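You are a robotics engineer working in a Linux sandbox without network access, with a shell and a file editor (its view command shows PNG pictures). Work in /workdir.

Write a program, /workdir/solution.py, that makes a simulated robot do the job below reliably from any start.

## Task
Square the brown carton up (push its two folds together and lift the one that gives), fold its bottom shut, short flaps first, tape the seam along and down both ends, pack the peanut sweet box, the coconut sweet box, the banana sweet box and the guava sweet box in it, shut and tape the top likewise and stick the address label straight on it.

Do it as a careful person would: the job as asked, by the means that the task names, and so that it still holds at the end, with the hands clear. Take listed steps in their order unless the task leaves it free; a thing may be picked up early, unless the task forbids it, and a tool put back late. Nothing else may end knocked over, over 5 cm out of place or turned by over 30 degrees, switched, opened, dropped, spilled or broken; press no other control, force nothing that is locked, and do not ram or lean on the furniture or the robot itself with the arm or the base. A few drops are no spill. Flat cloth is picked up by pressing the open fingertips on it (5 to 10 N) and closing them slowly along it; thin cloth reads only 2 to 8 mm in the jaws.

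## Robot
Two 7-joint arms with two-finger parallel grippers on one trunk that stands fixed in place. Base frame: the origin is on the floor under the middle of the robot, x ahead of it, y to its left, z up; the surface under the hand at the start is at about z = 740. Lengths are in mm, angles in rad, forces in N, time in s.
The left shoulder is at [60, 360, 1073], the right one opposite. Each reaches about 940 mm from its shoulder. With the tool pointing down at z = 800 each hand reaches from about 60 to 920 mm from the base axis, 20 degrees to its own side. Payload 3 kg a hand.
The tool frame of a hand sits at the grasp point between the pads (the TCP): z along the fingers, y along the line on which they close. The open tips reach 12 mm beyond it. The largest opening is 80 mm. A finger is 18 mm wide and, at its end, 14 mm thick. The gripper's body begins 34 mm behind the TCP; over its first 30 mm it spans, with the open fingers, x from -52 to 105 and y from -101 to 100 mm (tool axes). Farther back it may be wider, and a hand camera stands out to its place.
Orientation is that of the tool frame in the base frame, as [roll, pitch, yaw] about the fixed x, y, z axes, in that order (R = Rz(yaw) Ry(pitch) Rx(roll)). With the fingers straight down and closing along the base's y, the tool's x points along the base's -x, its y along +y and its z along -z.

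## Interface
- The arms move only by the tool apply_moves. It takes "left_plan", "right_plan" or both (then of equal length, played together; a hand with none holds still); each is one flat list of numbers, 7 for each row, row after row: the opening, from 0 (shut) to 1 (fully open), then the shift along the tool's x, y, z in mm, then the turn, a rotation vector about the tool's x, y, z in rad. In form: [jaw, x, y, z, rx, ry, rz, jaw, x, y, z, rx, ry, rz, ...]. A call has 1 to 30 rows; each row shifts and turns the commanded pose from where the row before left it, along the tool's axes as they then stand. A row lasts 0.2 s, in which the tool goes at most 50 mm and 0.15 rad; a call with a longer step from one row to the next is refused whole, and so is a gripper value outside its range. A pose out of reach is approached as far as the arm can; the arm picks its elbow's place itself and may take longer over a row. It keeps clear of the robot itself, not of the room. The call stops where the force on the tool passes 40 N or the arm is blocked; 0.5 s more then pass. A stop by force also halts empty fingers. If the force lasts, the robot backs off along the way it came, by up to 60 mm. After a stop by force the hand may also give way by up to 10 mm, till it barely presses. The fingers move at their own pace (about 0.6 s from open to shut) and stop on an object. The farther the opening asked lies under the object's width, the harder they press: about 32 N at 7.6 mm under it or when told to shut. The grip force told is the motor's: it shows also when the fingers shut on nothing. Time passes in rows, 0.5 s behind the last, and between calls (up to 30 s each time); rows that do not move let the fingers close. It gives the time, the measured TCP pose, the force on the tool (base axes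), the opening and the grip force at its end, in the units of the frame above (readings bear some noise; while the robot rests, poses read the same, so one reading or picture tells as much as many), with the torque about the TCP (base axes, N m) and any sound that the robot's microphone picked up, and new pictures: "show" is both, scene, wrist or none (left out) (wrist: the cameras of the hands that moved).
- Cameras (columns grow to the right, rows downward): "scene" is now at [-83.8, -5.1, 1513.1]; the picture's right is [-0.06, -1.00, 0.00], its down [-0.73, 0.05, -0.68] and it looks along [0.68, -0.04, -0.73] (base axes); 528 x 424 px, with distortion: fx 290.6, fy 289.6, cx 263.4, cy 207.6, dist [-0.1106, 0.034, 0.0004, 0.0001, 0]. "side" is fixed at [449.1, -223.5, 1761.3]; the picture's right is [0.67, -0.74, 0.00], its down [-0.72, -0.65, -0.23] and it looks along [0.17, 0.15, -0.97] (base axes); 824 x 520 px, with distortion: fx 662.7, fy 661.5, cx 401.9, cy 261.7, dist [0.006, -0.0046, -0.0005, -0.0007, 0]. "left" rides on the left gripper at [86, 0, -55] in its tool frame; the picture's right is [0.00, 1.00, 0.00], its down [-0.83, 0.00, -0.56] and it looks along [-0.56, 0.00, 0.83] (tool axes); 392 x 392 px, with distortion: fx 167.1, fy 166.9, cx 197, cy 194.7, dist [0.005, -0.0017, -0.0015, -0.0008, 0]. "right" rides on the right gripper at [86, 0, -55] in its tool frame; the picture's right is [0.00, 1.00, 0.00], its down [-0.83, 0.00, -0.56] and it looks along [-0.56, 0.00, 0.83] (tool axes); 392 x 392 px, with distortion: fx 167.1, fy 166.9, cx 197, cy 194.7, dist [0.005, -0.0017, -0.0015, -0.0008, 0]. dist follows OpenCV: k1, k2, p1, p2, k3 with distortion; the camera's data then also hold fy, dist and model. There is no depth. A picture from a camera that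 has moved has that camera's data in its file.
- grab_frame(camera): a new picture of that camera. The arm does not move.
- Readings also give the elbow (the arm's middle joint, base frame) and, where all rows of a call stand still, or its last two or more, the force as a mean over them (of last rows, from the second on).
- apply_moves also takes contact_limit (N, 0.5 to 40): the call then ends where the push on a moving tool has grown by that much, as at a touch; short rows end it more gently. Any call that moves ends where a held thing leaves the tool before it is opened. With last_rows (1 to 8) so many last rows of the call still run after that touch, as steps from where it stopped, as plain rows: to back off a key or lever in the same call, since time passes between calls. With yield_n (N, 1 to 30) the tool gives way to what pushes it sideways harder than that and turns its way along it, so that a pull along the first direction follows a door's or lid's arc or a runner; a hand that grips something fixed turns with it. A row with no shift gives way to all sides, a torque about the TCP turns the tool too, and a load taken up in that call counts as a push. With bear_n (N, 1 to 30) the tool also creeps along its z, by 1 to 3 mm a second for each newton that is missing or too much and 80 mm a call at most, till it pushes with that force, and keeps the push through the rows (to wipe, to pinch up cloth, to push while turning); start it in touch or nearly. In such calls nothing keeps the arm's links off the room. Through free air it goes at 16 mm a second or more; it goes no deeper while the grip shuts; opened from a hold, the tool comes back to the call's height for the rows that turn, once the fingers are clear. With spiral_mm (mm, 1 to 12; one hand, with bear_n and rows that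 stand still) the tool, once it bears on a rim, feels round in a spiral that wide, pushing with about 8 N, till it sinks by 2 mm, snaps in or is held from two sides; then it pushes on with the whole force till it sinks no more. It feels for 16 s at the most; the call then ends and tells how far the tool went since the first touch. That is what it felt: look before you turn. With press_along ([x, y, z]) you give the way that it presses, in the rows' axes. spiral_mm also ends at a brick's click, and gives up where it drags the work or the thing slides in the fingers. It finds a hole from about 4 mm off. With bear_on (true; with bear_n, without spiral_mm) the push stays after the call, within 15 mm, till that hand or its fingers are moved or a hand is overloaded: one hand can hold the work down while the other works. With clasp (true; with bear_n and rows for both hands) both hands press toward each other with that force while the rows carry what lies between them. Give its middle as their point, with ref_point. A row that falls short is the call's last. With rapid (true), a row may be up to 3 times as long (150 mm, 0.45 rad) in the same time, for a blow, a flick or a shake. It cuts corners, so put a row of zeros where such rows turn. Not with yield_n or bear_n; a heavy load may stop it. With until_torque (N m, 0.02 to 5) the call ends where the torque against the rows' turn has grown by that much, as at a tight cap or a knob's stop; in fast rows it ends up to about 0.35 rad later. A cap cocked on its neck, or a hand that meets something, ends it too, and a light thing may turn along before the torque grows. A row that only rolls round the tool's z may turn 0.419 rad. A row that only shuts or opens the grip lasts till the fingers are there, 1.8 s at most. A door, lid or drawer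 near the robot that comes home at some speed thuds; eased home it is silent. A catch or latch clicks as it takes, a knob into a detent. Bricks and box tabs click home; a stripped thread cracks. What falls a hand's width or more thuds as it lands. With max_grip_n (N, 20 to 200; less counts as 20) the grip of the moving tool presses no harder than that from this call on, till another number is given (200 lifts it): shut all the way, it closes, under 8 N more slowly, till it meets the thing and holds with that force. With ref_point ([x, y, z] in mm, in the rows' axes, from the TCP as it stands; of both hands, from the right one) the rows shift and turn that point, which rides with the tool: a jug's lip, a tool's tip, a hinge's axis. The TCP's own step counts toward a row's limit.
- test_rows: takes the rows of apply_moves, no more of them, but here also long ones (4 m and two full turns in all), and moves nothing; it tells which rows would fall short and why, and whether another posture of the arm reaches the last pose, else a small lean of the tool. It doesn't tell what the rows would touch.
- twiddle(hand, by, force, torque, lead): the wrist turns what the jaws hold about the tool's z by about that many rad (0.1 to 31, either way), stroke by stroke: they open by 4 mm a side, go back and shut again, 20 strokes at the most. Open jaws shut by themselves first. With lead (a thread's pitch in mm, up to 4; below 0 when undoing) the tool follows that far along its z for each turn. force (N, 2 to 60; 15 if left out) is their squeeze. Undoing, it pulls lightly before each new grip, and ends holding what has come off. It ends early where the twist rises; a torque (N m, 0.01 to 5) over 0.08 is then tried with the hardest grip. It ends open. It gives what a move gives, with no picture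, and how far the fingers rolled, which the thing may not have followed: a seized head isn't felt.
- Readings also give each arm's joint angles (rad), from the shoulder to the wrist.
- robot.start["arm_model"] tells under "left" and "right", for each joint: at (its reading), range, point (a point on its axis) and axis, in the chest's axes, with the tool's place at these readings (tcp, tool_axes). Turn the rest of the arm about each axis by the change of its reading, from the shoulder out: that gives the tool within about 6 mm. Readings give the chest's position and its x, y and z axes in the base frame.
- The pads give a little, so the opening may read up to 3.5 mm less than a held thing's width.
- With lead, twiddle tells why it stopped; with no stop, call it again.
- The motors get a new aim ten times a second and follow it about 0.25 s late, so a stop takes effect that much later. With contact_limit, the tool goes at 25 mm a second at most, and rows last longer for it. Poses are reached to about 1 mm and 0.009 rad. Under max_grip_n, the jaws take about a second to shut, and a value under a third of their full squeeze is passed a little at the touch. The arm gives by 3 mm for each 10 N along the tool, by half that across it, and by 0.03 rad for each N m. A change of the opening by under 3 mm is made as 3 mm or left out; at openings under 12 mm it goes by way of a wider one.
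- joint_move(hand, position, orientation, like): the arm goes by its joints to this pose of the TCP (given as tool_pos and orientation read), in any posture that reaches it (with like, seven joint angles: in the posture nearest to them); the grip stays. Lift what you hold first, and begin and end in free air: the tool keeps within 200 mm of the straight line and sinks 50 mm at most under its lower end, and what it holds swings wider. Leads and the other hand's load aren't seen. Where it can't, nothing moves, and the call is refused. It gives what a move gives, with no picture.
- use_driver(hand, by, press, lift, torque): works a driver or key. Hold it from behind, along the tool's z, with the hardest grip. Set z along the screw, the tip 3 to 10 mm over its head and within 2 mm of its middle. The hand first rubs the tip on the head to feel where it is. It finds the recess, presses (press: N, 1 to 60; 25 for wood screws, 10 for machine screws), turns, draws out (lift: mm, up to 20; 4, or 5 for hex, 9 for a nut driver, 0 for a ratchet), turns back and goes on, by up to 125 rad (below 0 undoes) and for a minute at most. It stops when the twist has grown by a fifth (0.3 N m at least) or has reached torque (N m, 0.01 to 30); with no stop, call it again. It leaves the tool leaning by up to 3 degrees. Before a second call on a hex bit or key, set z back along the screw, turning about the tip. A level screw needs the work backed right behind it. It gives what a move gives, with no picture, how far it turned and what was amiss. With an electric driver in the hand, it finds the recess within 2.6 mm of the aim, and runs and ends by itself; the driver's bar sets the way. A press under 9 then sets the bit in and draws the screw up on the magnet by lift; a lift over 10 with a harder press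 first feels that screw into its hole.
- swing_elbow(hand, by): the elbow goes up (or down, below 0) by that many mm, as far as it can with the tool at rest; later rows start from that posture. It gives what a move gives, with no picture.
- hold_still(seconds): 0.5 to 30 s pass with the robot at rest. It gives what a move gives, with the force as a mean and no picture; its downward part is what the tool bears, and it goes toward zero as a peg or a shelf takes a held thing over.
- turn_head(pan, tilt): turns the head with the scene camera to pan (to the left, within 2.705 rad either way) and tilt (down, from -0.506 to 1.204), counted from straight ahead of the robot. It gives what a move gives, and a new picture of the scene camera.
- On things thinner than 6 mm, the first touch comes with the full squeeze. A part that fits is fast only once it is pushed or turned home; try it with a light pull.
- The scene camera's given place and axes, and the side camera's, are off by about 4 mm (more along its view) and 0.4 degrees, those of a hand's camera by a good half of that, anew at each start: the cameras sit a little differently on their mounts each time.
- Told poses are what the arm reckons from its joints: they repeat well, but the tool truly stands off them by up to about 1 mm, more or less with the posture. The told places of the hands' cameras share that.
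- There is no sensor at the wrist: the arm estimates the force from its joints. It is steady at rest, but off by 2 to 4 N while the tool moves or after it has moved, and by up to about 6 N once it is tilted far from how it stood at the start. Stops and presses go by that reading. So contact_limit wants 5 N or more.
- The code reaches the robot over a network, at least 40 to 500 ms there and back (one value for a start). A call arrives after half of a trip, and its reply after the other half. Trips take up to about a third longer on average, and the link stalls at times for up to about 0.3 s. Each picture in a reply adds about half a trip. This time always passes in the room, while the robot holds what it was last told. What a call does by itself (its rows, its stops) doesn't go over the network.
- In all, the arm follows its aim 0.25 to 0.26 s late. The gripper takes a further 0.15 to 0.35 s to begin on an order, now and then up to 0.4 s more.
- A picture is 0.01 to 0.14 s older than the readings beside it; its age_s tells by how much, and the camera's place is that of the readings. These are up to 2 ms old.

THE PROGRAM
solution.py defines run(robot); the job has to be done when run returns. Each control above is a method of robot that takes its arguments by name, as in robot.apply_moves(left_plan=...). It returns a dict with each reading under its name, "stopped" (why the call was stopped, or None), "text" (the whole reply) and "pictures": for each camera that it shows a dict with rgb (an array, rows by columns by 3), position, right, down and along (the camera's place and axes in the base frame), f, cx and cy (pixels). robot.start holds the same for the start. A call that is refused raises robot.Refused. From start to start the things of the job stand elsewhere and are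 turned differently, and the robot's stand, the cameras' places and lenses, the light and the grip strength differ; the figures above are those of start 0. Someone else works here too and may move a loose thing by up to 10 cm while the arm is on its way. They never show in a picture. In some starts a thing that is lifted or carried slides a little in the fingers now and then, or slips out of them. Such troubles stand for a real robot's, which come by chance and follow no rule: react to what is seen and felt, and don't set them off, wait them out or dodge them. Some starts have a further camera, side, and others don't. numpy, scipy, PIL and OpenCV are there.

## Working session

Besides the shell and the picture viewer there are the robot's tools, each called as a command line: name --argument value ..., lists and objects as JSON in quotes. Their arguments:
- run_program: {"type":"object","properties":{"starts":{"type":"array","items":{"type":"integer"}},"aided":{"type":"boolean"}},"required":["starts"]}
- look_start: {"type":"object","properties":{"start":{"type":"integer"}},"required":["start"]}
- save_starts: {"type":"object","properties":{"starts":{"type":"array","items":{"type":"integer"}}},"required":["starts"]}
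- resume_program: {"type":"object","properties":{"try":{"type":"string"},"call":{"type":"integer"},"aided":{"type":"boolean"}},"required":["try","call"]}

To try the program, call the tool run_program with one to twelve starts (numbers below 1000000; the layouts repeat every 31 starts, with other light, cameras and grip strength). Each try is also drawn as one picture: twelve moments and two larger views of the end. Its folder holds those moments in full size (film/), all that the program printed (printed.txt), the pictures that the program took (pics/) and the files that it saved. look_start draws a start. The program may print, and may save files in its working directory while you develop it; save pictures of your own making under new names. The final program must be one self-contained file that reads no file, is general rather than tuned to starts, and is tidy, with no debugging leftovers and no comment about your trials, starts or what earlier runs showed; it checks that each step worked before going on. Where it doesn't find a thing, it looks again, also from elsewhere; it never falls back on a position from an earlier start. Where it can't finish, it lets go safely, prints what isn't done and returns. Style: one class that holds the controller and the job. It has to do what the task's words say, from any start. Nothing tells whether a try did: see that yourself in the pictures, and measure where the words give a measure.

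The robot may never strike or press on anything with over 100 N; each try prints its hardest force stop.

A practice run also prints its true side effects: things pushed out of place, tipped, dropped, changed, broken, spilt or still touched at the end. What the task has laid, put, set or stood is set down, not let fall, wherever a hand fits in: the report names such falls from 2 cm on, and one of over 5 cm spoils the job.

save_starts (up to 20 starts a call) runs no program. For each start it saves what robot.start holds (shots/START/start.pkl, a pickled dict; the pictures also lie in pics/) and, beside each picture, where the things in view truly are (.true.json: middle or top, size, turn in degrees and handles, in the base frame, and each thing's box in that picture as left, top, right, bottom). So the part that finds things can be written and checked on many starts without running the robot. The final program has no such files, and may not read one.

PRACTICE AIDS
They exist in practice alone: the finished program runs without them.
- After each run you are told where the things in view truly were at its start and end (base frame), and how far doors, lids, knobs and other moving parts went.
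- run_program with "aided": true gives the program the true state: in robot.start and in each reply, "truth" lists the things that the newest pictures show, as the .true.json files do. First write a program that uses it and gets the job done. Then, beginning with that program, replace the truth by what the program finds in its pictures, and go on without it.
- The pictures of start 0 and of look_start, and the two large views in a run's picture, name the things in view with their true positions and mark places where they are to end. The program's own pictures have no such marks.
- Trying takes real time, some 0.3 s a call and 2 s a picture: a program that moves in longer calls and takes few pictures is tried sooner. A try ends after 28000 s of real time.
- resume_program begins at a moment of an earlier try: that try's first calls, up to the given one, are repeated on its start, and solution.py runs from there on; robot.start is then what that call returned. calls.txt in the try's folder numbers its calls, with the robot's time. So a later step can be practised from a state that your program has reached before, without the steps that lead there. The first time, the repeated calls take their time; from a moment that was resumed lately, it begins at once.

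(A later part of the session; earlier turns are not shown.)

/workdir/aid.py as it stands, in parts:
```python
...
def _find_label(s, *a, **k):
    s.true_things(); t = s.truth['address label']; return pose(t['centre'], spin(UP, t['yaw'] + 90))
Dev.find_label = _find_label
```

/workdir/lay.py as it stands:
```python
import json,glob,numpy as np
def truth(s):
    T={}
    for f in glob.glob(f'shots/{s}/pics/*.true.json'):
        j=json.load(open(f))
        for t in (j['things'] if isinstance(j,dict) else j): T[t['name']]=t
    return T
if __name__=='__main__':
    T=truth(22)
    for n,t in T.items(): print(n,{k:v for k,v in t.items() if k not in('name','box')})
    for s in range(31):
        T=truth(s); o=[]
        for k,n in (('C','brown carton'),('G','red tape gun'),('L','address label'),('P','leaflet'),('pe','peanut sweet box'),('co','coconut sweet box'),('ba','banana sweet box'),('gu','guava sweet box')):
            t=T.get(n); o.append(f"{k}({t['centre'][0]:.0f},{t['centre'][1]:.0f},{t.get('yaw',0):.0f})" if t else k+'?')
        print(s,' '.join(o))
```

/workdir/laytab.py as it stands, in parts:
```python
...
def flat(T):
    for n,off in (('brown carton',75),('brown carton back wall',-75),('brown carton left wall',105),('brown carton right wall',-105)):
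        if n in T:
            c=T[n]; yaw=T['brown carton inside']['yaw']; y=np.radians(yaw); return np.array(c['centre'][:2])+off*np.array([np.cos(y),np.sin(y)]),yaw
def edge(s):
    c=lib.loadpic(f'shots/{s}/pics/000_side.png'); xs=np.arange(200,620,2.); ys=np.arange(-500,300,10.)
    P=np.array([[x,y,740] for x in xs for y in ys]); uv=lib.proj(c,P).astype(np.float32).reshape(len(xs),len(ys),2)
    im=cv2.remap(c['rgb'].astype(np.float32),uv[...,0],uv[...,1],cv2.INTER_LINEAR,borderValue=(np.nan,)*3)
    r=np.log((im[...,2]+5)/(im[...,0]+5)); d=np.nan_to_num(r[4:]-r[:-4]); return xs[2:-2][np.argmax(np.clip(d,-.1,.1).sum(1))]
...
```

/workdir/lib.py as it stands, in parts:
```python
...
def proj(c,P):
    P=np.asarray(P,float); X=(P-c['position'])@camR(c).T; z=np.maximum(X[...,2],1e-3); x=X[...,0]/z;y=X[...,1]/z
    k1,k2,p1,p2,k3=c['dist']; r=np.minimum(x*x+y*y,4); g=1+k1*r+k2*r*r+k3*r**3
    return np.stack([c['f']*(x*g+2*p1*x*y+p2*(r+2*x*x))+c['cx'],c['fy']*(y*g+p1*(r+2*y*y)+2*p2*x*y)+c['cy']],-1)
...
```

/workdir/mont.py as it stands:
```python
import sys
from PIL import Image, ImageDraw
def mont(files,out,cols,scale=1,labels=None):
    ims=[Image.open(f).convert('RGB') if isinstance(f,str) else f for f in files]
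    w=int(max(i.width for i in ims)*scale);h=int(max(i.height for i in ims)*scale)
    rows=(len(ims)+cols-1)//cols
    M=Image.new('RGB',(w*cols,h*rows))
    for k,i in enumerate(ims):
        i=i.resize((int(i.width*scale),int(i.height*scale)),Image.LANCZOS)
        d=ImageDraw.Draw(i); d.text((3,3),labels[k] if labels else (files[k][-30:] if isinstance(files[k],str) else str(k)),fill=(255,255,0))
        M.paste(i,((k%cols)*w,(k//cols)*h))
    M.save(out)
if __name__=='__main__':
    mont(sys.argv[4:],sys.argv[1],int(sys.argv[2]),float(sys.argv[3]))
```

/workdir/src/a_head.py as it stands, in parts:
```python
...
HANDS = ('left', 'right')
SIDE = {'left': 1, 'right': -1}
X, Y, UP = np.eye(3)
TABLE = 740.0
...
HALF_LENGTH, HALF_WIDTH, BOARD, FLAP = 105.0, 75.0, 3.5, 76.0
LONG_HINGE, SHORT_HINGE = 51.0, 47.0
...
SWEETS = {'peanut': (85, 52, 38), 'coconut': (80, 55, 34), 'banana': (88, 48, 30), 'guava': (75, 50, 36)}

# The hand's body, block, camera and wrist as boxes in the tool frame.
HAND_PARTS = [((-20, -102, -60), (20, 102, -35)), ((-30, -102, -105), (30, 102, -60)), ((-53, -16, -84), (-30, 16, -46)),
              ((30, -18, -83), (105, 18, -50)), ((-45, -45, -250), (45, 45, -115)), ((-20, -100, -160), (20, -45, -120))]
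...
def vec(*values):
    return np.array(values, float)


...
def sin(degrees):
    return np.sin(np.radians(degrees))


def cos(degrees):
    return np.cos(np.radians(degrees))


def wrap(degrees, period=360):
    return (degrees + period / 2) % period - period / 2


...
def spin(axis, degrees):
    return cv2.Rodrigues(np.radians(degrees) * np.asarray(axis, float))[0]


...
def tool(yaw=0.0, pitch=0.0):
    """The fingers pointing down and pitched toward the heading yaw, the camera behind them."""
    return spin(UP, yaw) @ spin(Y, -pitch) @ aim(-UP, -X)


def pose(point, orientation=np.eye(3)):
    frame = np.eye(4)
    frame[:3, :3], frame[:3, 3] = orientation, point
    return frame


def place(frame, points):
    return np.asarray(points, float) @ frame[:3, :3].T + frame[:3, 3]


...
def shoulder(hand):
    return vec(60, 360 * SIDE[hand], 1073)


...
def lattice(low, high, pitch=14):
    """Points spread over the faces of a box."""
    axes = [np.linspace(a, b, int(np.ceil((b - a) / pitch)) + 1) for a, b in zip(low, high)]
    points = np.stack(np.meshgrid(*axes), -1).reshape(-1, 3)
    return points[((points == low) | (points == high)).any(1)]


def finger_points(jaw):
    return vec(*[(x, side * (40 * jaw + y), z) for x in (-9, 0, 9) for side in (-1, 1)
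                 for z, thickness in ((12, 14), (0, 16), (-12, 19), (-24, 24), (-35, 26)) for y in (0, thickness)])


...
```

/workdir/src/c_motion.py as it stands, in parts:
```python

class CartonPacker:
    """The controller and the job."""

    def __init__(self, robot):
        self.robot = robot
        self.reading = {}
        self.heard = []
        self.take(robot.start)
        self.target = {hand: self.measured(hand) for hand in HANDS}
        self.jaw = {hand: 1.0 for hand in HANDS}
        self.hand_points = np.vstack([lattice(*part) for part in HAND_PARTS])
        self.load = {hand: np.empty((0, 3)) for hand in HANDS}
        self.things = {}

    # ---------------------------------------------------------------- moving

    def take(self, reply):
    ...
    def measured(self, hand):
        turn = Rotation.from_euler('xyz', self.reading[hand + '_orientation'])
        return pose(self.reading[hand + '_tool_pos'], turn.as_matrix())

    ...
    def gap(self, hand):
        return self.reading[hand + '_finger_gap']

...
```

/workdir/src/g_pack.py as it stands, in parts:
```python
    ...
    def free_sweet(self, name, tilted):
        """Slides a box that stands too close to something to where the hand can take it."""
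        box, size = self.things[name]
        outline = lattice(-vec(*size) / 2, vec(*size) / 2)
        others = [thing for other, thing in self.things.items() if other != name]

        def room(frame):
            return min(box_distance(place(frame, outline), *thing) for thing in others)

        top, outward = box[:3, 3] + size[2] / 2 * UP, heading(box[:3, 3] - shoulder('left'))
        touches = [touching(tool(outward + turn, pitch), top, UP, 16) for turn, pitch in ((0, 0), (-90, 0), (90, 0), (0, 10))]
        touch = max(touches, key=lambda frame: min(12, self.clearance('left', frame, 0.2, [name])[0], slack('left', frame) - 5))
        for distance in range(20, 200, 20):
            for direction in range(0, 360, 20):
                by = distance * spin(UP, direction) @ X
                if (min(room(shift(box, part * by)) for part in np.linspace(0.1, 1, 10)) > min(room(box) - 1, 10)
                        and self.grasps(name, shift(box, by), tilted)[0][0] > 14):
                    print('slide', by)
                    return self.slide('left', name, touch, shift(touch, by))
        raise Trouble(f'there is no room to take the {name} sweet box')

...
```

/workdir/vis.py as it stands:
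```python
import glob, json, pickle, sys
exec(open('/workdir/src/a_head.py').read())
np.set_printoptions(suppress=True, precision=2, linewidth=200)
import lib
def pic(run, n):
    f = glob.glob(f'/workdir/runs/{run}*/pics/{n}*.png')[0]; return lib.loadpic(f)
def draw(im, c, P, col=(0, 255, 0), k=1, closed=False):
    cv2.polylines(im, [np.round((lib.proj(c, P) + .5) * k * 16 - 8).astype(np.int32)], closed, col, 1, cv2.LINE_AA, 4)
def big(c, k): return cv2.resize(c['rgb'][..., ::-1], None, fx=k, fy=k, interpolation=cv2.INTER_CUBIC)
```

```bash
cd /workdir; ls runs/079_start1/pics | head -30; python3 - <<'EOF'
import json,glob,sys
from laytab import edge
for d in sorted(glob.glob('runs/079_*'),key=lambda d:int(d.split('start')[1])):
    T=json.load(open(d+'/truth.json')); s=int(d.split('start')[1])
    g=lambda n:(f"{T[n]['centre'][0]:.0f},{T[n]['centre'][1]:.0f},{T[n].get('yaw',0):.0f}" if n in T else '-').ljust(14)
    print(s,edge(s),'feed',g('label feeder'),'gun',g('red tape gun'),'post',g('leaflet'))
print(T['leaflet'],T['red tape gun'])
EOF
python3 mont.py v/m.png 4 0.75 $(for s in 1 5 6 9 13 16 20 21 24 26 28 30; do ls runs/079_start$s/pics/*scene.png | tail -1; done)
```

```text
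000_left.json
000_left.png
000_right.json
000_right.png
000_scene.json
000_scene.png
000_side.json
000_side.png
003_scene.json
003_scene.png
006_left.json
006_left.png
007_right.json
007_right.png
011_left.json
011_left.png
012_right.json
012_right.png
1 500.0 feed 846,10,-90     gun 714,-666,10    post -             
5 446.0 feed 688,-34,-76    gun 703,-667,30    post 988,-323,-92  
6 558.0 feed 810,278,-83    gun 783,-542,-14   post -             
9 554.0 feed 902,94,-110    gun 864,-450,5     post -             
13 442.0 feed 780,21,-72     gun 771,-689,6     post 989,-366,-75  
16 452.0 feed 854,-88,-62    gun 756,-628,2     post 1054,-330,-89 
20 452.0 feed 821,-39,-85    gun 670,-669,12    post 1039,-288,-86 
21 406.0 feed 799,61,-61     gun 624,-630,18    post 996,-328,-92  
24 252.0 feed 657,116,-83    gun 485,-483,24    post 851,-180,-90  
26 238.0 feed 665,-18,-72    gun 542,-594,-1    post 842,-333,-89  
28 498.0 feed 846,210,-90    gun 714,-466,10    post -             
30 398.0 feed 725,12,-122    gun 603,-632,7     post 924,-314,-88  
{'name': 'leaflet', 'centre': [924.0, -314.0, 873.0], 'size': [420.0, 193.0, 265.0], 'yaw': -88.0, 'tilt': 0, 'foot_top_z': [740.0, 1005.0]} {'name': 'red tape gun', 'centre': [603.0, -632.0, 769.0], 'size': [307.0, 125.0, 58.0], 'yaw': 7.0, 'tilt': 0, 'foot_top_z': [740.0, 798.0], 'handles': [[513.0, -661.0, 769.0]]}
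```

View /workdir/v/m.png

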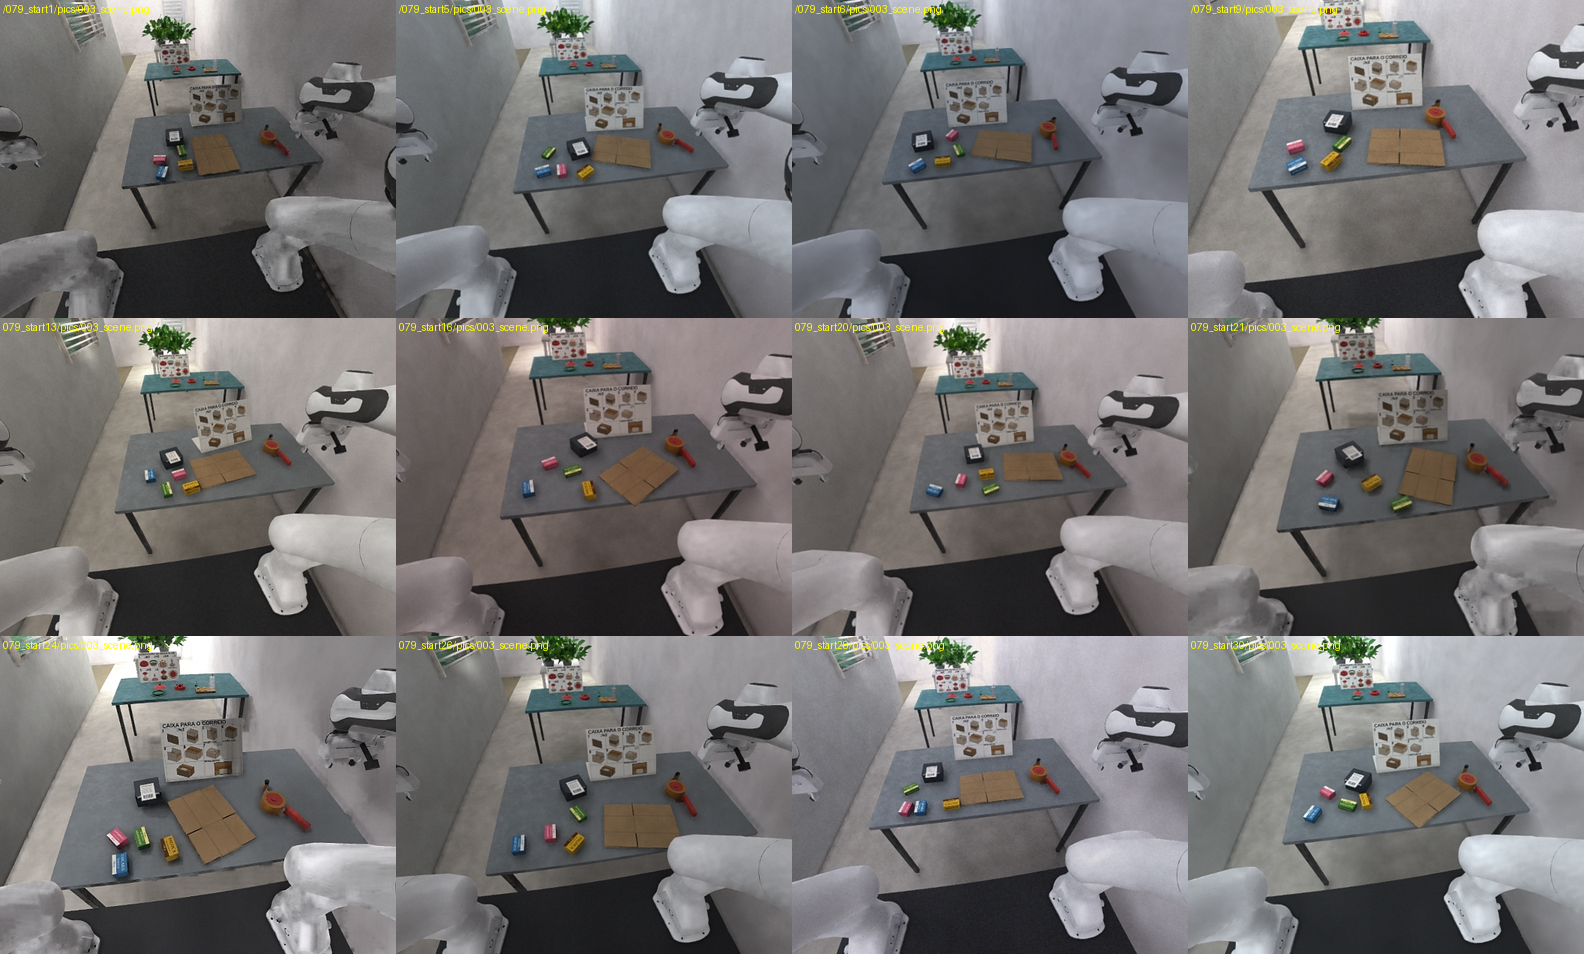

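```bash
cd /workdir && cat > data.py <<'EOF'
import glob, json, cv2, numpy as np
def load(f):
    c = json.load(open(f[:-4] + '.json')); c['rgb'] = cv2.imread(f)[..., ::-1].copy(); return c
def survey_sets(run='079'):
    for d in sorted(glob.glob(f'/workdir/runs/{run}_*'), key=lambda d: int(d.split('start')[1])):
        yield int(d.split('start')[1]), json.load(open(d + '/truth.json')), [(f.split('_')[-1][:-4], load(f)) for f in sorted(glob.glob(d + '/pics/*.png')) if '/000_' not in f]
EOF
cat runs/079_start1/pics/006_left.json; echo; cat runs/079_start1/pics/003_scene.json; echo
python3 - <<'EOF'
exec(open('vis.py').read()); import data
def corners(size): return vec(*[(x,y,z) for x in(-.5,.5) for y in(-.5,.5) for z in(-.5,.5)])*size
from laytab import flat
cols={'pea':(0,200,255),'coc':(255,80,0),'ban':(0,180,0),'gua':(200,100,255),'car':(30,70,130),'fee':(0,0,0),'lab':(200,200,200),'han':(0,0,255),'rol':(0,110,255),'tab':(120,120,90)}
can=np.full((520,1040,3),255,np.uint8); tabs=[]
for s,T,pics in data.survey_sets():
  for cam,p in pics:
    p={k:(np.array(v) if isinstance(v,list) else v) for k,v in p.items()}
    rgb=p['rgb'].astype(float)+4
    def px(P,er=3):
        m=np.zeros(rgb.shape[:2],np.uint8); uv=lib.proj(p,P)
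        if ((P-p['position'])@p['along']).min()<50: return np.zeros((0,3))
        cv2.fillConvexPoly(m,cv2.convexHull(np.round(uv).astype(np.int32)),1)
        if cam!='scene': m[190:]=0
        return rgb[cv2.erode(m,np.ones((er,er),np.uint8))>0]
    m,yaw=flat(T); tab=px(vec(*[(x,y,740) for x in(m[0]-100,m[0]+200) for y in(-800,350)]))
    if not len(tab): continue
    ch=np.log(tab[:,0]/tab[:,2]); t=np.median(tab[ch<np.percentile(ch,60)],0); tabs.append((s,cam,t.round().tolist()))
    S={n[:3]:px(place(pose(v['centre'],spin(UP,v['yaw'])),corners(v['size']))) for n,v in T.items() if 'sweet' in n}
    S['car']=px(place(pose((*m,748),spin(UP,yaw)),corners((340,230,0))))
    g=T['red tape gun']; G=pose(g['centre'],spin(UP,g['yaw'])); S['han']=px(place(G,corners((100,20,30))+(-90,-17.5,0)))
    S['rol']=px(place(G,corners((10,30,0))+(37+40,12,25)),1)
    for k,v in S.items():
        if not len(v): continue
        v=v[np.random.randint(len(v),size=40)]/t; a=np.log(v[:,0]/v[:,1]); b=np.log(v[:,2]/v[:,1]); l=np.log(v.max(1))
        for x,y,z in zip(a,b,l):
            cv2.circle(can,(int(200+150*x),int(180-150*y)),1,cols[k],-1); cv2.circle(can,(int(720+150*x),int(200-150*z)),1,cols[k],-1)
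for k in np.arange(-2,2.1,.5):
    for o,oy in((200,180),(720,200)):
        cv2.line(can,(int(o+150*k),0),(int(o+150*k),520),(0,0,0) if k==0 else (220,220,220)) if -1.1<k else 0; cv2.line(can,(o-170,int(oy-150*k)),(o+310,int(oy-150*k)),(0,0,0) if k==0 else (220,220,220))
cv2.imwrite('v/m.png',can); print([t for t in tabs if t[0] in(1,16,28)])
EOF
```

```text
{"position": [565.1, 150.5, 1118.6], "right": [0.0012, 1.0, 0.0001], "down": [0.9116, -0.0011, 0.4109], "along": [0.4109, -0.0005, -0.9116], "f": 167.1, "cx": 197.0, "cy": 194.7, "fy": 166.9, "dist": [0.005, -0.0017, -0.0015, -0.0008, 0], "model": "radial", "age_s": 0.053}
{"position": [-83.3, -12.2, 1515.0], "right": [-0.1489, -0.9889, 0.0], "down": [-0.7085, 0.1066, -0.6976], "along": [0.6899, -0.1038, -0.7165], "f": 223.5, "cx": 263.4, "cy": 207.6, "fy": 222.7, "dist": [-0.1106, 0.034, 0.0004, 0.0001, 0], "model": "radial", "age_s": 0.035}
[(1, 'scene', [77.0, 80.0, 82.0]), (1, 'left', [105.0, 107.0, 113.0]), (1, 'right', [107.0, 109.0, 113.0]), (1, 'left', [102.0, 105.0, 110.0]), (1, 'right', [98.0, 100.0, 103.0]), (16, 'scene', [91.0, 88.0, 91.0]), (16, 'left', [112.0, 115.0, 119.0]), (16, 'right', [101.0, 102.0, 102.0]), (16, 'left', [110.0, 114.0, 119.0]), (16, 'right', [105.0, 107.0, 107.0]), (28, 'scene', [101.0, 105.0, 114.0]), (28, 'left', [134.0, 135.0, 149.0]), (28, 'right', [112.0, 119.0, 131.0]), (28, 'left', [119.0, 129.0, 144.0]), (28, 'right', [103.0, 109.0, 117.0])]
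```

View /workdir/v/m.png

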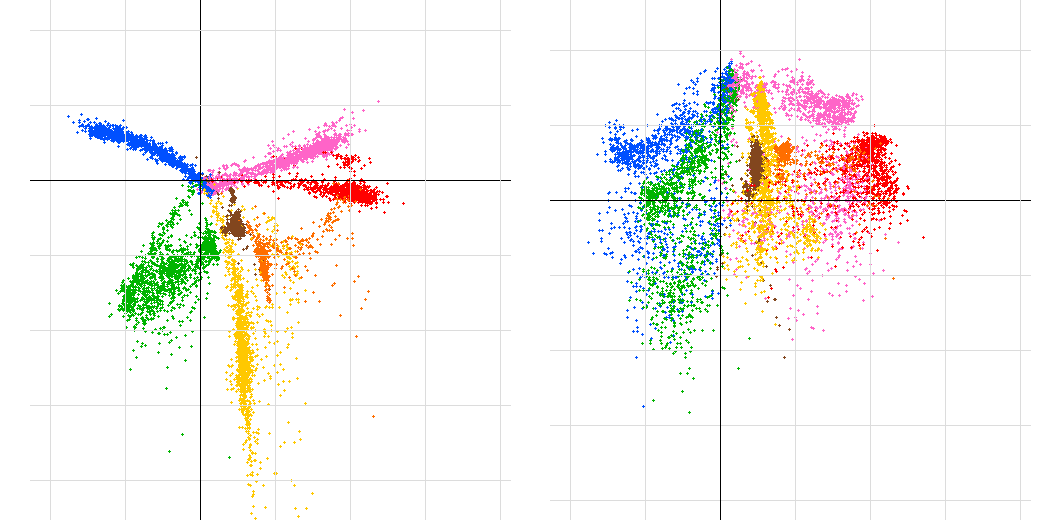

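```bash
cd /workdir && python3 - <<'EOF'
import cv2,numpy as np
ims=[cv2.imread(f'runs/079_start{s}/pics/{n}.png')[:260] for s,n in((13,'006_left'),(21,'007_right'),(24,'006_left'),(26,'012_right'))]
ims=[cv2.resize(i,None,fx=1.7,fy=1.7,interpolation=cv2.INTER_CUBIC) for i in ims]
cv2.imwrite('v/m.png',np.vstack([np.hstack(ims[:2]),np.hstack(ims[2:])]))
EOF
```

```text
(no output)
```

View /workdir/v/m.png

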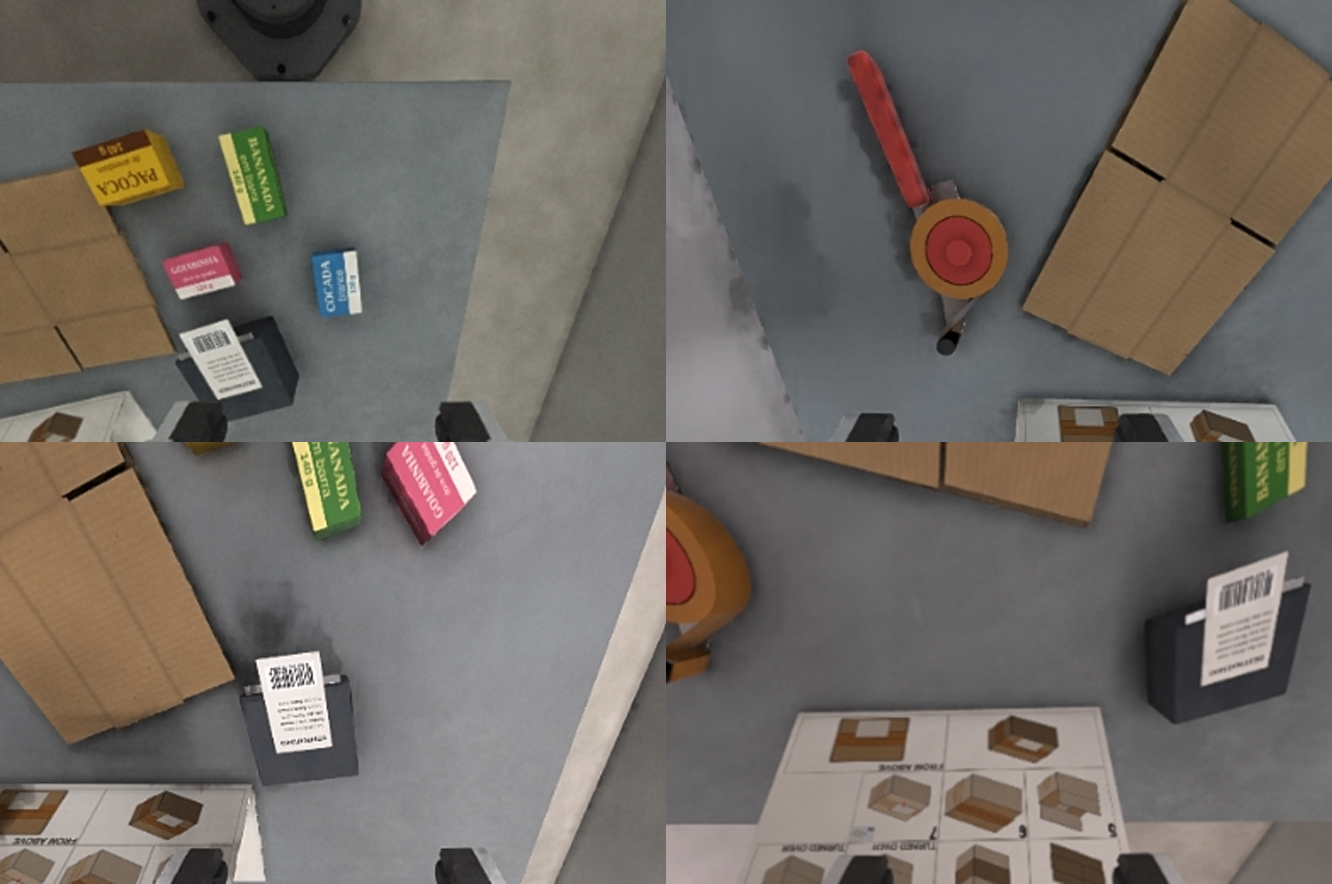

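```bash
cd /workdir && python3 - <<'EOF'
s = open('src/a_head.py').read()
i = s.index('class CartonPacker')
open('src/b_class.py', 'w').write(s[i:])
s = s[:i]
s = s.replace("import cv2\nimport numpy as np\n", "from types import SimpleNamespace\n\nimport cv2\nimport numpy as np\nfrom scipy.optimize import minimize\n")
s = s.replace("# The hand's body, block", '''# Colours relative to the table's: the hues they lie between and their least strength.
COLOURS = {'card': (-72, -28, 0.24), 'tape': (-72, -30, 0.56), 'gun': (-20, 14, 0.5), 'peanut': (-92, -66, 0.7),
           'coconut': (125, 180, 0.28), 'banana': (-150, -98, 0.33), 'guava': (4, 40, 0.33),
           'cream': (-105, -70, 0.27), 'brown': (-70, -20, 0.55)}
BANDS = {'peanut': 'brown', 'coconut': 'white', 'banana': 'cream', 'guava': 'white'}

# The hand's body, block''').replace("36)}\n\n\n", "36)}\n\n")
open('src/a_head.py', 'w').write(s)
EOF
cat > src/a_see.py <<'EOF'
def ramp(value, middle, width):
    return np.clip((value - middle) / width + 0.5, 0, 1)


def corners(size, middle=(0, 0, 0)):
    return vec(*[(x, y, z) for x in (-0.5, 0.5) for y in (-0.5, 0.5) for z in (-0.5, 0.5)]) * size + middle


def level(x, y, yaw, z=TABLE):
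    return pose((x, y, z), spin(UP, yaw))


def project(view, points):
    """The pixels of points and their depths."""
    image = points @ view.matrix[:, :3].T + view.matrix[:, 3]
    return image[..., :2] / np.maximum(image[..., 2:], 15), image[..., 2]


def from_above(view, image, xs, ys, z):
    """An image of the view redrawn on a level grid, rows along x and columns along y."""
    grid = np.stack(np.broadcast_arrays(xs[:, None], ys[None], z), -1)
    return cv2.remap(np.float32(image * view.seen), np.float32(project(view, grid)[0]), None, cv2.INTER_LINEAR)


def colour(view, name):
    """How much each pixel shows the named colour, from 0 to 1."""
    if name == 'white':
        return ramp(view.light, 0.42, 0.25) * (1 - ramp(view.strength, 0.4, 0.15))
    if name == 'dark':
        return 1 - ramp(view.light, -0.4, 0.25)
    if name == 'table':
        return (1 - ramp(view.strength, 0.09, 0.05)) * (1 - ramp(np.abs(view.light), 0.4, 0.15))
    first, last, least = COLOURS[name]
    return ramp(view.hue, first, 6) * (1 - ramp(view.hue, last, 6)) * ramp(view.strength, least, 0.6 * least)


def evidence(view, names):
    """From 1 where a pixel shows one of the colours to -1 where it shows none; 0 where it is hidden."""
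    shown = np.max([colour(view, name) for name in names], 0)
    shown = cv2.morphologyEx(shown, cv2.MORPH_CLOSE, np.ones((3, 3), np.uint8))
    return (2 * shown - 1) * view.seen


def outline_score(views, names, parts, margin):
    """A function that tells how well a shape near parts (convex sets of points) matches the colours, up to 1."""
    around = np.vstack([np.vstack(parts) + margin * way for way in (X, -X, Y, -Y)])
    crops = []
    for view in views:
        pixels = project(view, around)[0]
        low, high = np.clip([pixels.min(0) - 3, pixels.max(0) + 4], 0, view.seen.shape[::-1]).astype(int)
        if (high - low).min() > 4:
            zoom = int(np.clip(420 // (high - low).max(), 1, 4))
            crop = evidence(view, names)[low[1]:high[1], low[0]:high[0]]
            crops.append((view, low - 0.5 + 0.5 / zoom, zoom, cv2.resize(np.float32(crop), None, fx=zoom, fy=zoom)))

    def covered(shape):
        for view, origin, zoom, crop in crops:
            mask = np.zeros(crop.shape, np.uint8)
            for part in shape:
                pixels = (project(view, part)[0] - origin) * zoom * 16
                cv2.fillConvexPoly(mask, cv2.convexHull(np.int32(np.round(pixels))), 1, shift=4)
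            yield cv2.mean(crop, mask)[0], cv2.countNonZero(mask) / zoom ** 2

    area = max(30, sum(count for _, count in covered(parts)))
    return lambda shape: sum(mean * count for mean, count in covered(shape)) / area


def fit(views, names, shape, starts, steps, margin=50):
    """The numbers with which shape best matches the colours, searched from the best starts, and the match."""
    starts, steps = np.array(starts, float), np.array(steps, float)
    score = outline_score(views, names, shape(*starts[0]), margin)

    def improve(numbers, scale):
        simplex = np.vstack([numbers / steps, numbers / steps + scale * np.eye(len(steps))])
        options = {'initial_simplex': simplex, 'xatol': 0.03 * scale, 'fatol': 1, 'maxfev': 70 * len(steps)}
        found = minimize(lambda scaled: -score(shape(*scaled * steps)), simplex[0], method='Nelder-Mead', options=options)
        return found.x * steps, -found.fun

    starts = sorted(starts, key=lambda start: -score(shape(*start)))[:3]
    best = max((improve(start, 1) for start in starts), key=lambda found: found[1])[0]
    best = improve(improve(best, -0.6)[0], 0.3)[0]
    return best, outline_score(views, names, shape(*best), 5)(shape(*best))


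def box_shape(size, z):
    return lambda x, y, yaw: [place(level(x, y, yaw, z), corners(size))]


def gun_shape(x, y, yaw):
    """The red parts of the lying tape gun: its handle and the hub of its roll."""
    hub = vec(*[(37 + 38 * cos(angle), 12 + 38 * sin(angle), 26) for angle in range(0, 360, 20)])
    return [place(level(x, y, yaw, GUN_HEIGHT), part) for part in (corners((128, 20, 30), (-88, -17.5, 0)), hub)]


def tube_shape(x, y, yaw, angle):
    """The carton lying open on a long wall, its short walls at angle to the table."""
    lean = HALF_WIDTH * cos(angle)
    section = [(side * (HALF_LENGTH + BOARD) + top * lean, BOARD + (top + 1) * HALF_WIDTH * sin(angle) + top * BOARD)
               for side in (-1, 1) for top in (-1, 1)]
    return [place(level(x, y, yaw), [(along, end * (LONG_HINGE + FLAP), z) for along, z in section for end in (-1, 1)])]


def carton_shape(height):
    """The standing carton with its middle at this height and its upper flaps folded inward by their angles."""
    outer = vec(HALF_LENGTH + BOARD, HALF_WIDTH + BOARD, 0)
    body = corners(2 * outer + (height - TABLE + LONG_HINGE) * UP, (TABLE - height + LONG_HINGE) / 2 * UP)

    def shape(x, y, yaw, left=90, right=90, near=90, far=90):
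        parts = [body]
        for outward, angle, hinge in ((Y, left, LONG_HINGE), (-Y, right, LONG_HINGE), (-X, near, SHORT_HINGE), (X, far, SHORT_HINGE)):
            root = outward * (outer - BOARD / 2) + hinge * UP
            edge = np.cross(UP, outward) * (outer - BOARD - 1)
            angle = min(angle, 90)
            tip, normal = FLAP * (cos(angle) * UP - sin(angle) * outward), sin(angle) * UP + cos(angle) * outward
            parts.append(root + tip / 2 + corners((1, 2, BOARD)) @ vec(tip, edge, normal))
        frame = level(x, y, yaw, height)
        return [place(frame, part) for part in parts]

    return shape


EOF
sed -i 's/^ROLLER, ROLLER_RADIUS = .*/&\nGUN_HEIGHT, GUN_SIZE = TABLE + 29, (307, 125, 58)/' src/a_head.py
sed -i 's/^LABEL = .*/LABEL, FEEDER = (100, 64), (118, 120, 75)/' src/a_head.py
cat > src/d_look.py <<'EOF'

    # ---------------------------------------------------------------- seeing

    def view(self, camera):
        """A new picture, freed of distortion, with its colours taken relative to the table's."""
        picture = self.picture(camera)
        lens = vec((picture['f'], 0, picture['cx']), (0, picture.get('fy', picture['f']), picture['cy']), (0, 0, 1))
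        axes, position = vec(picture['right'], picture['down'], picture['along']), vec(*picture['position'])
        view = SimpleNamespace(matrix=lens @ np.column_stack([axes, -axes @ position]), position=position, focal=picture['f'])
        image = cv2.undistort(np.float32(picture['rgb']) + 4, lens, vec(*picture.get('dist', [0] * 5)))
        view.seen = cv2.erode(np.uint8(image.min(2) > 3.9), np.ones((3, 3), np.uint8))
        self.hide_arms(view)
        logs = np.log(np.maximum(image, 4))
        logs = logs - self.table_colour(camera, view, logs)
        red, blue = logs[..., 0] - logs[..., 1], logs[..., 2] - logs[..., 1]
        view.hue, view.strength = np.degrees(np.arctan2(blue, red)), np.hypot(red, blue)
        view.light = logs.max(2)
        return view

    def hide_arms(self, view):
        for hand in HANDS:
            frame, elbow = self.measured(hand), vec(*self.reading[hand + '_elbow'])
            body = place(frame, self.hand_points)
            arm = np.vstack([np.linspace(place(frame, (0, 0, -230)), elbow, 14), np.linspace(elbow, shoulder(hand), 8)])
            groups = ((body[np.linalg.norm(body - view.position, axis=1) > 50], 9), (arm, 80),
                      (place(frame, finger_points(self.gap(hand) / 80)), 7))
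            for points, radius in groups:
                for pixel, depth in zip(*project(view, points)):
                    if depth > 2 * radius:
                        cv2.circle(view.seen, np.int32(pixel).tolist(), int(view.focal * radius / depth + 1), 0, -1)

    def table_colour(self, camera, view, logs):
        """The logarithm of the table's colour in this picture."""
        xs, ys = np.arange(self.edge + 20, self.edge + 450, 8), np.arange(-700, 300, 8.0)
        samples = np.stack([from_above(view, image, xs, ys, TABLE).ravel() for image in (*logs.transpose(2, 0, 1), 1)], 1)
        samples = samples[samples[:, 3] > 0.999, :3]
        table = self.greys.get(camera, np.log([100.0, 103.0, 108.0]))
        for reach in (0.2, 0.12, 0.08):
            tint = samples - table
            near = np.ptp(tint, axis=1) < reach
            if near.sum() > 100:
                table = np.median(samples[near], 0)
        self.greys[camera] = table
        return np.float32(table)
EOF
python3 - <<'EOF'
s = open('/workdir/src/b_class.py').read()
s = s.replace("        self.things = {}\n", "        self.things = {}\n        self.greys = {}\n        self.edge = 500.0\n")
open('/workdir/src/b_class.py', 'w').write(s)
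EOF
cat > off.py <<'EOF'
"""offline access to the perception: exec(open('off.py').read())"""
import glob, json, re, sys, time
exec(''.join(open(f).read() for f in sorted(glob.glob('/workdir/src/*.py'))))
np.set_printoptions(suppress=True, precision=1, linewidth=200)
import data, kin
class Off(CartonPacker):
    def __init__(s):
        s.reading = {}; s.hand_points = np.vstack([lattice(*p) for p in HAND_PARTS]); s.greys = {}; s.edge = 500.; s.things = {}
    def picture(s, cam): return s.pic
    def see(s, cam, pic, frames=None, gaps=None, elbows=None):
        s.pic = pic
        for h in HANDS:
            T = (frames or {}).get(h, pose((380, 560 * SIDE[h], 1100), tool()))
            if h == cam:
                R = vec(pic['right'], pic['down'], pic['along']).T @ vec((0, 1, 0), (-.826, 0, -.563), (-.563, 0, .826)); T = pose(pic['position'] - R @ vec(86, 0, -55), R)
            s.reading.update({h + '_tool_pos': T[:3, 3], h + '_orientation': Rotation.from_matrix(T[:3, :3]).as_euler('xyz'), h + '_finger_gap': (gaps or {}).get(h, 80), h + '_elbow': (elbows or {}).get(h, (0, 420 * SIDE[h], 1400))})
        v = s.view(cam); v.pic = pic; return v
def show(v, shapes=(), k=2, ev=None):
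    p = v.pic; lens = vec((p['f'], 0, p['cx']), (0, p['fy'], p['cy']), (0, 0, 1))
    im = cv2.undistort(p['rgb'], lens, vec(*p['dist']))[..., ::-1] if ev is None else np.uint8(np.dstack([(evidence(v, ev) + 1) * 110] * 3))
    im = cv2.resize(np.uint8(im * (0.6 + 0.4 * v.seen[..., None])), None, fx=k, fy=k, interpolation=cv2.INTER_CUBIC)
    for sh in shapes:
        for part in sh: cv2.polylines(im, [cv2.convexHull(np.int32((project(v, part)[0] + .5) * k * 16 - 8))], True, (0, 255, 0), 1, cv2.LINE_AA, 4)
    return im
EOF
cat > /tmp/t.py <<'EOF'
exec(open('off.py').read()); from laytab import flat, edge
rng = np.random.default_rng(0); E = {}
for st, T, pics in data.survey_sets():
    o = Off(); o.edge = edge(st); V = [o.see(c, p) for c, p in pics]; out = []
    def go(tag, names, shape, true, per, steps=(8, 8, 8)):
        c = place(np.eye(4), np.vstack(shape(*true)).mean(0))
        def vis(v):
            px = np.int32(project(v, np.vstack(shape(*true)))[0]); 
            return (px > 2).all() and (px < 389).all() and v.seen[px[:, 1], px[:, 0]].all()
        ok = [v for v in V[1:] if vis(v)]
        if not ok: return
        v = min(ok, key=lambda v: np.linalg.norm((c - v.position)[:2]))
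        t = time.time(); r, sc = fit([v], names, shape, [true + rng.normal(size=3) * (8, 8, 6)], steps); e = r - true; e[2] = wrap(e[2], per)
        out.append(f"{tag} {e} {sc:.2f}"); E.setdefault(tag, []).append([*e, sc, time.time() - t])
    for n, size in SWEETS.items():
        t = T[n + ' sweet box']; go(n[:2], [n, BANDS[n]], box_shape(size, TABLE + size[2] / 2), vec(*t['centre'][:2], t['yaw']), 180)
    t = T['address label']; go('la', ['white'], box_shape((100, 64, 0), 815), vec(*t['centre'][:2], t['yaw'] + 90), 180)
    t = T['red tape gun']; go('gun', ['gun'], gun_shape, vec(*t['centre'][:2], t['yaw']), 360)
    m, yaw = flat(T); go('flat', ['card'], box_shape((360, 250, 8), 745), vec(*m, yaw), 180)
    print(st, ' | '.join(out))
for k, e in E.items(): print(k, len(e), np.round(np.mean(e, 0), 2), np.round(np.std(e, 0), 2))
EOF
python3 /tmp/t.py
```

```text
Traceback (most recent call last):
  File "<stdin>", line 2, in <module>
ValueError: substring not found
Traceback (most recent call last):
  File "<stdin>", line 1, in <module>
FileNotFoundError: [Errno 2] No such file or directory: '/workdir/src/b_class.py'
Traceback (most recent call last):
  File "/tmp/t.py", line 4, in <module>
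    o = Off(); o.edge = edge(st); V = [o.see(c, p) for c, p in pics]; out = []
                                       ~~~~~^^^^^^
  File "<string>", line 17, in see
  File "<string>", line 442, in view
NameError: name 'SimpleNamespace' is not defined
```

```bash
cd /workdir && head -3 src/c_motion.py; python3 - <<'EOF'
s = open('src/a_head.py').read()
s = s.replace("import cv2\nimport numpy as np\n", "from types import SimpleNamespace\n\nimport cv2\nimport numpy as np\nfrom scipy.optimize import minimize\n")
s = s.replace("# The hand's body, block", '''# Colours relative to the table's: the hues they lie between and their least strength.
COLOURS = {'card': (-72, -28, 0.24), 'tape': (-72, -30, 0.56), 'gun': (-20, 14, 0.5), 'peanut': (-92, -66, 0.7),
           'coconut': (125, 180, 0.28), 'banana': (-150, -98, 0.33), 'guava': (4, 40, 0.33),
           'cream': (-105, -70, 0.27), 'brown': (-70, -20, 0.55)}
BANDS = {'peanut': 'brown', 'coconut': 'white', 'banana': 'cream', 'guava': 'white'}

# The hand's body, block''').replace("36)}\n\n\n", "36)}\n\n")
open('src/a_head.py', 'w').write(s)
s = open('src/c_motion.py').read()
s = s.replace("        self.things = {}\n", "        self.things = {}\n        self.greys = {}\n        self.edge = 500.0\n")
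open('src/c_motion.py', 'w').write(s)
EOF
python3 /tmp/t.py
```

```text
class CartonPacker:
    """The controller and the job."""
1 pe [ 0.334 -9.717  0.716] 0.83 | co [-1.921 -3.049 -0.047] 0.68 | ba [ 2.398 -4.812  0.421] 0.94 | gu [-1.862 -3.517 -0.087] 0.98 | la [-0.453 -2.471 -0.016] 0.84 | gun [ 0.688  1.586 -0.501] 0.79 | flat [ 2.748 -0.06  -0.052] 0.96
5 pe [-4.087  2.653  0.258] 0.88 | co [-4.719  2.321 -0.275] 0.97 | ba [-3.186  1.731 -0.139] 0.93 | gu [-4.203  0.952 -0.907] 0.97 | la [-4.105  1.577 -0.463] 0.68 | gun [ 0.42  -1.973  0.211] 0.78 | flat [-0.779 -2.955 -0.686] 0.96
6 pe [ 0.98  -0.993 -0.013] 0.81 | co [ 1.97   0.412 -0.737] 0.95 | ba [-0.032  0.444 -0.618] 0.87 | gu [-2.467 -1.707  0.473] 0.91 | la [ 0.479 -0.281 -0.558] 0.92 | gun [ 5.324 -2.342 -0.424] 0.82 | flat [ 2.287 -0.623 -0.744] 0.99
9 pe [0.544 0.96  0.501] 0.84 | co [-1.078  1.324 -0.52 ] 0.95 | ba [ 2.252 -1.952 -0.622] 0.94 | gu [-0.077  0.332  0.582] 0.97 | la [ 2.61  -0.479 -0.512] 0.84 | flat [-2.919  2.868 -0.403] 0.95
13 pe [-0.482 -0.165 -0.2  ] 0.85 | co [-2.912 -2.254 -0.217] 0.89 | ba [-1.343 -2.067 -0.193] 0.94 | gu [-5.028  0.065 -0.587] 0.93 | la [-2.985  0.275 -0.35 ] 0.81 | gun [-2.886 -0.332 -0.59 ] 0.79 | flat [-4.046 -0.449 -0.409] 0.96
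16 pe [-2.476 -5.744  0.784] 0.91 | co [-1.337  2.129  0.115] 0.89 | ba [ 1.673 -5.135 -0.68 ] 0.97 | gu [ 3.332 -2.411  0.443] 0.97 | la [-2.994 -3.147 -0.372] 0.88 | gun [-0.999 -2.065 -0.43 ] 0.77
20 pe [-0.821 -2.792 -1.406] 0.85 | co [-1.3   -4.675 -0.39 ] 0.92 | ba [-1.391 -3.858 -0.44 ] 0.93 | gu [-0.059 -4.961 -0.461] 0.93 | la [-1.502 -2.842  0.174] 0.87 | gun [-1.66  -3.201 -1.024] 0.80 | flat [-3.638 -2.226 -0.718] 0.96
21 pe [ 2.646 -3.187  0.145] 0.74 | co [ 3.443 -4.422 -0.238] 0.93 | gu [ 1.26  -4.343  0.652] 0.97 | la [ 1.784 -3.036  0.004] 0.78 | gun [-0.554  1.201 -0.549] 0.80
24 la [-0.91  -1.835  0.44 ] 0.88
26 ba [-0.967 -1.785 -0.196] 0.95 | la [ 0.783 -1.139 -0.127] 0.73
28 pe [-3.028 -0.291 -0.418] 0.87 | co [-1.918  1.649 -0.308] 0.87 | ba [-1.493  1.803 -0.194] 0.89 | gu [-1.729  1.9   -0.896] 0.93 | la [-2.41   1.365 -0.239] 0.77 | gun [ 0.424 -0.193 -0.215] 0.77 | flat [-0.497 -0.905 -0.12 ] 0.95
30 pe [-1.843  2.444  1.343] 0.81 | co [-2.03  -0.503  0.513] 0.89 | ba [-1.031 -0.373  0.45 ] 0.97 | gu [-2.778  0.343 -0.919] 0.93 | la [-2.962  0.43   0.265] 0.82 | gun [ 3.307 -0.696  0.008] 0.79
pe 10 [-0.82 -1.68  0.17  0.84  0.04] [1.95 3.63 0.72 0.04 0.  ]
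co 10 [-1.18 -0.71 -0.21  0.89  0.04] [2.21 2.56 0.33 0.08 0.  ]
ba 10 [-0.31 -1.6  -0.22  0.93  0.04] [1.75 2.38 0.38 0.03 0.  ]
gu 10 [-1.36 -1.33 -0.17  0.95  0.04] [2.4  2.27 0.63 0.02 0.  ]
la 12 [-1.06 -0.97 -0.15  0.82  0.04] [2.04 1.63 0.31 0.07 0.  ]
gun 9 [ 0.45 -0.89 -0.39  0.79  0.06] [2.37 1.54 0.34 0.02 0.  ]
flat 7 [-0.98 -0.62 -0.45  0.96  0.03] [2.54 1.72 0.26 0.01 0.  ]
```

```bash
cd /workdir && python3 - <<'EOF'
exec(open('off.py').read())
ims=[]
for st,T,pics in list(data.survey_sets())[:6]:
    o=Off(); v=o.see('left',pics[3][1]); p=v.pic
    F=o.measured('left')
    tips=[place(F,corners((18,14,19),(0,s*47,2.5))) for s in(-1,1)]
    v.seen[:]=1; im=show(v,[tips],k=3); ims.append(im[215*3:290*3,85*3:310*3])
cv2.imwrite('v/m.png',np.vstack([np.hstack(ims[i:i+2]) for i in(0,2,4)]))
EOF
```

```text
(no output)
```

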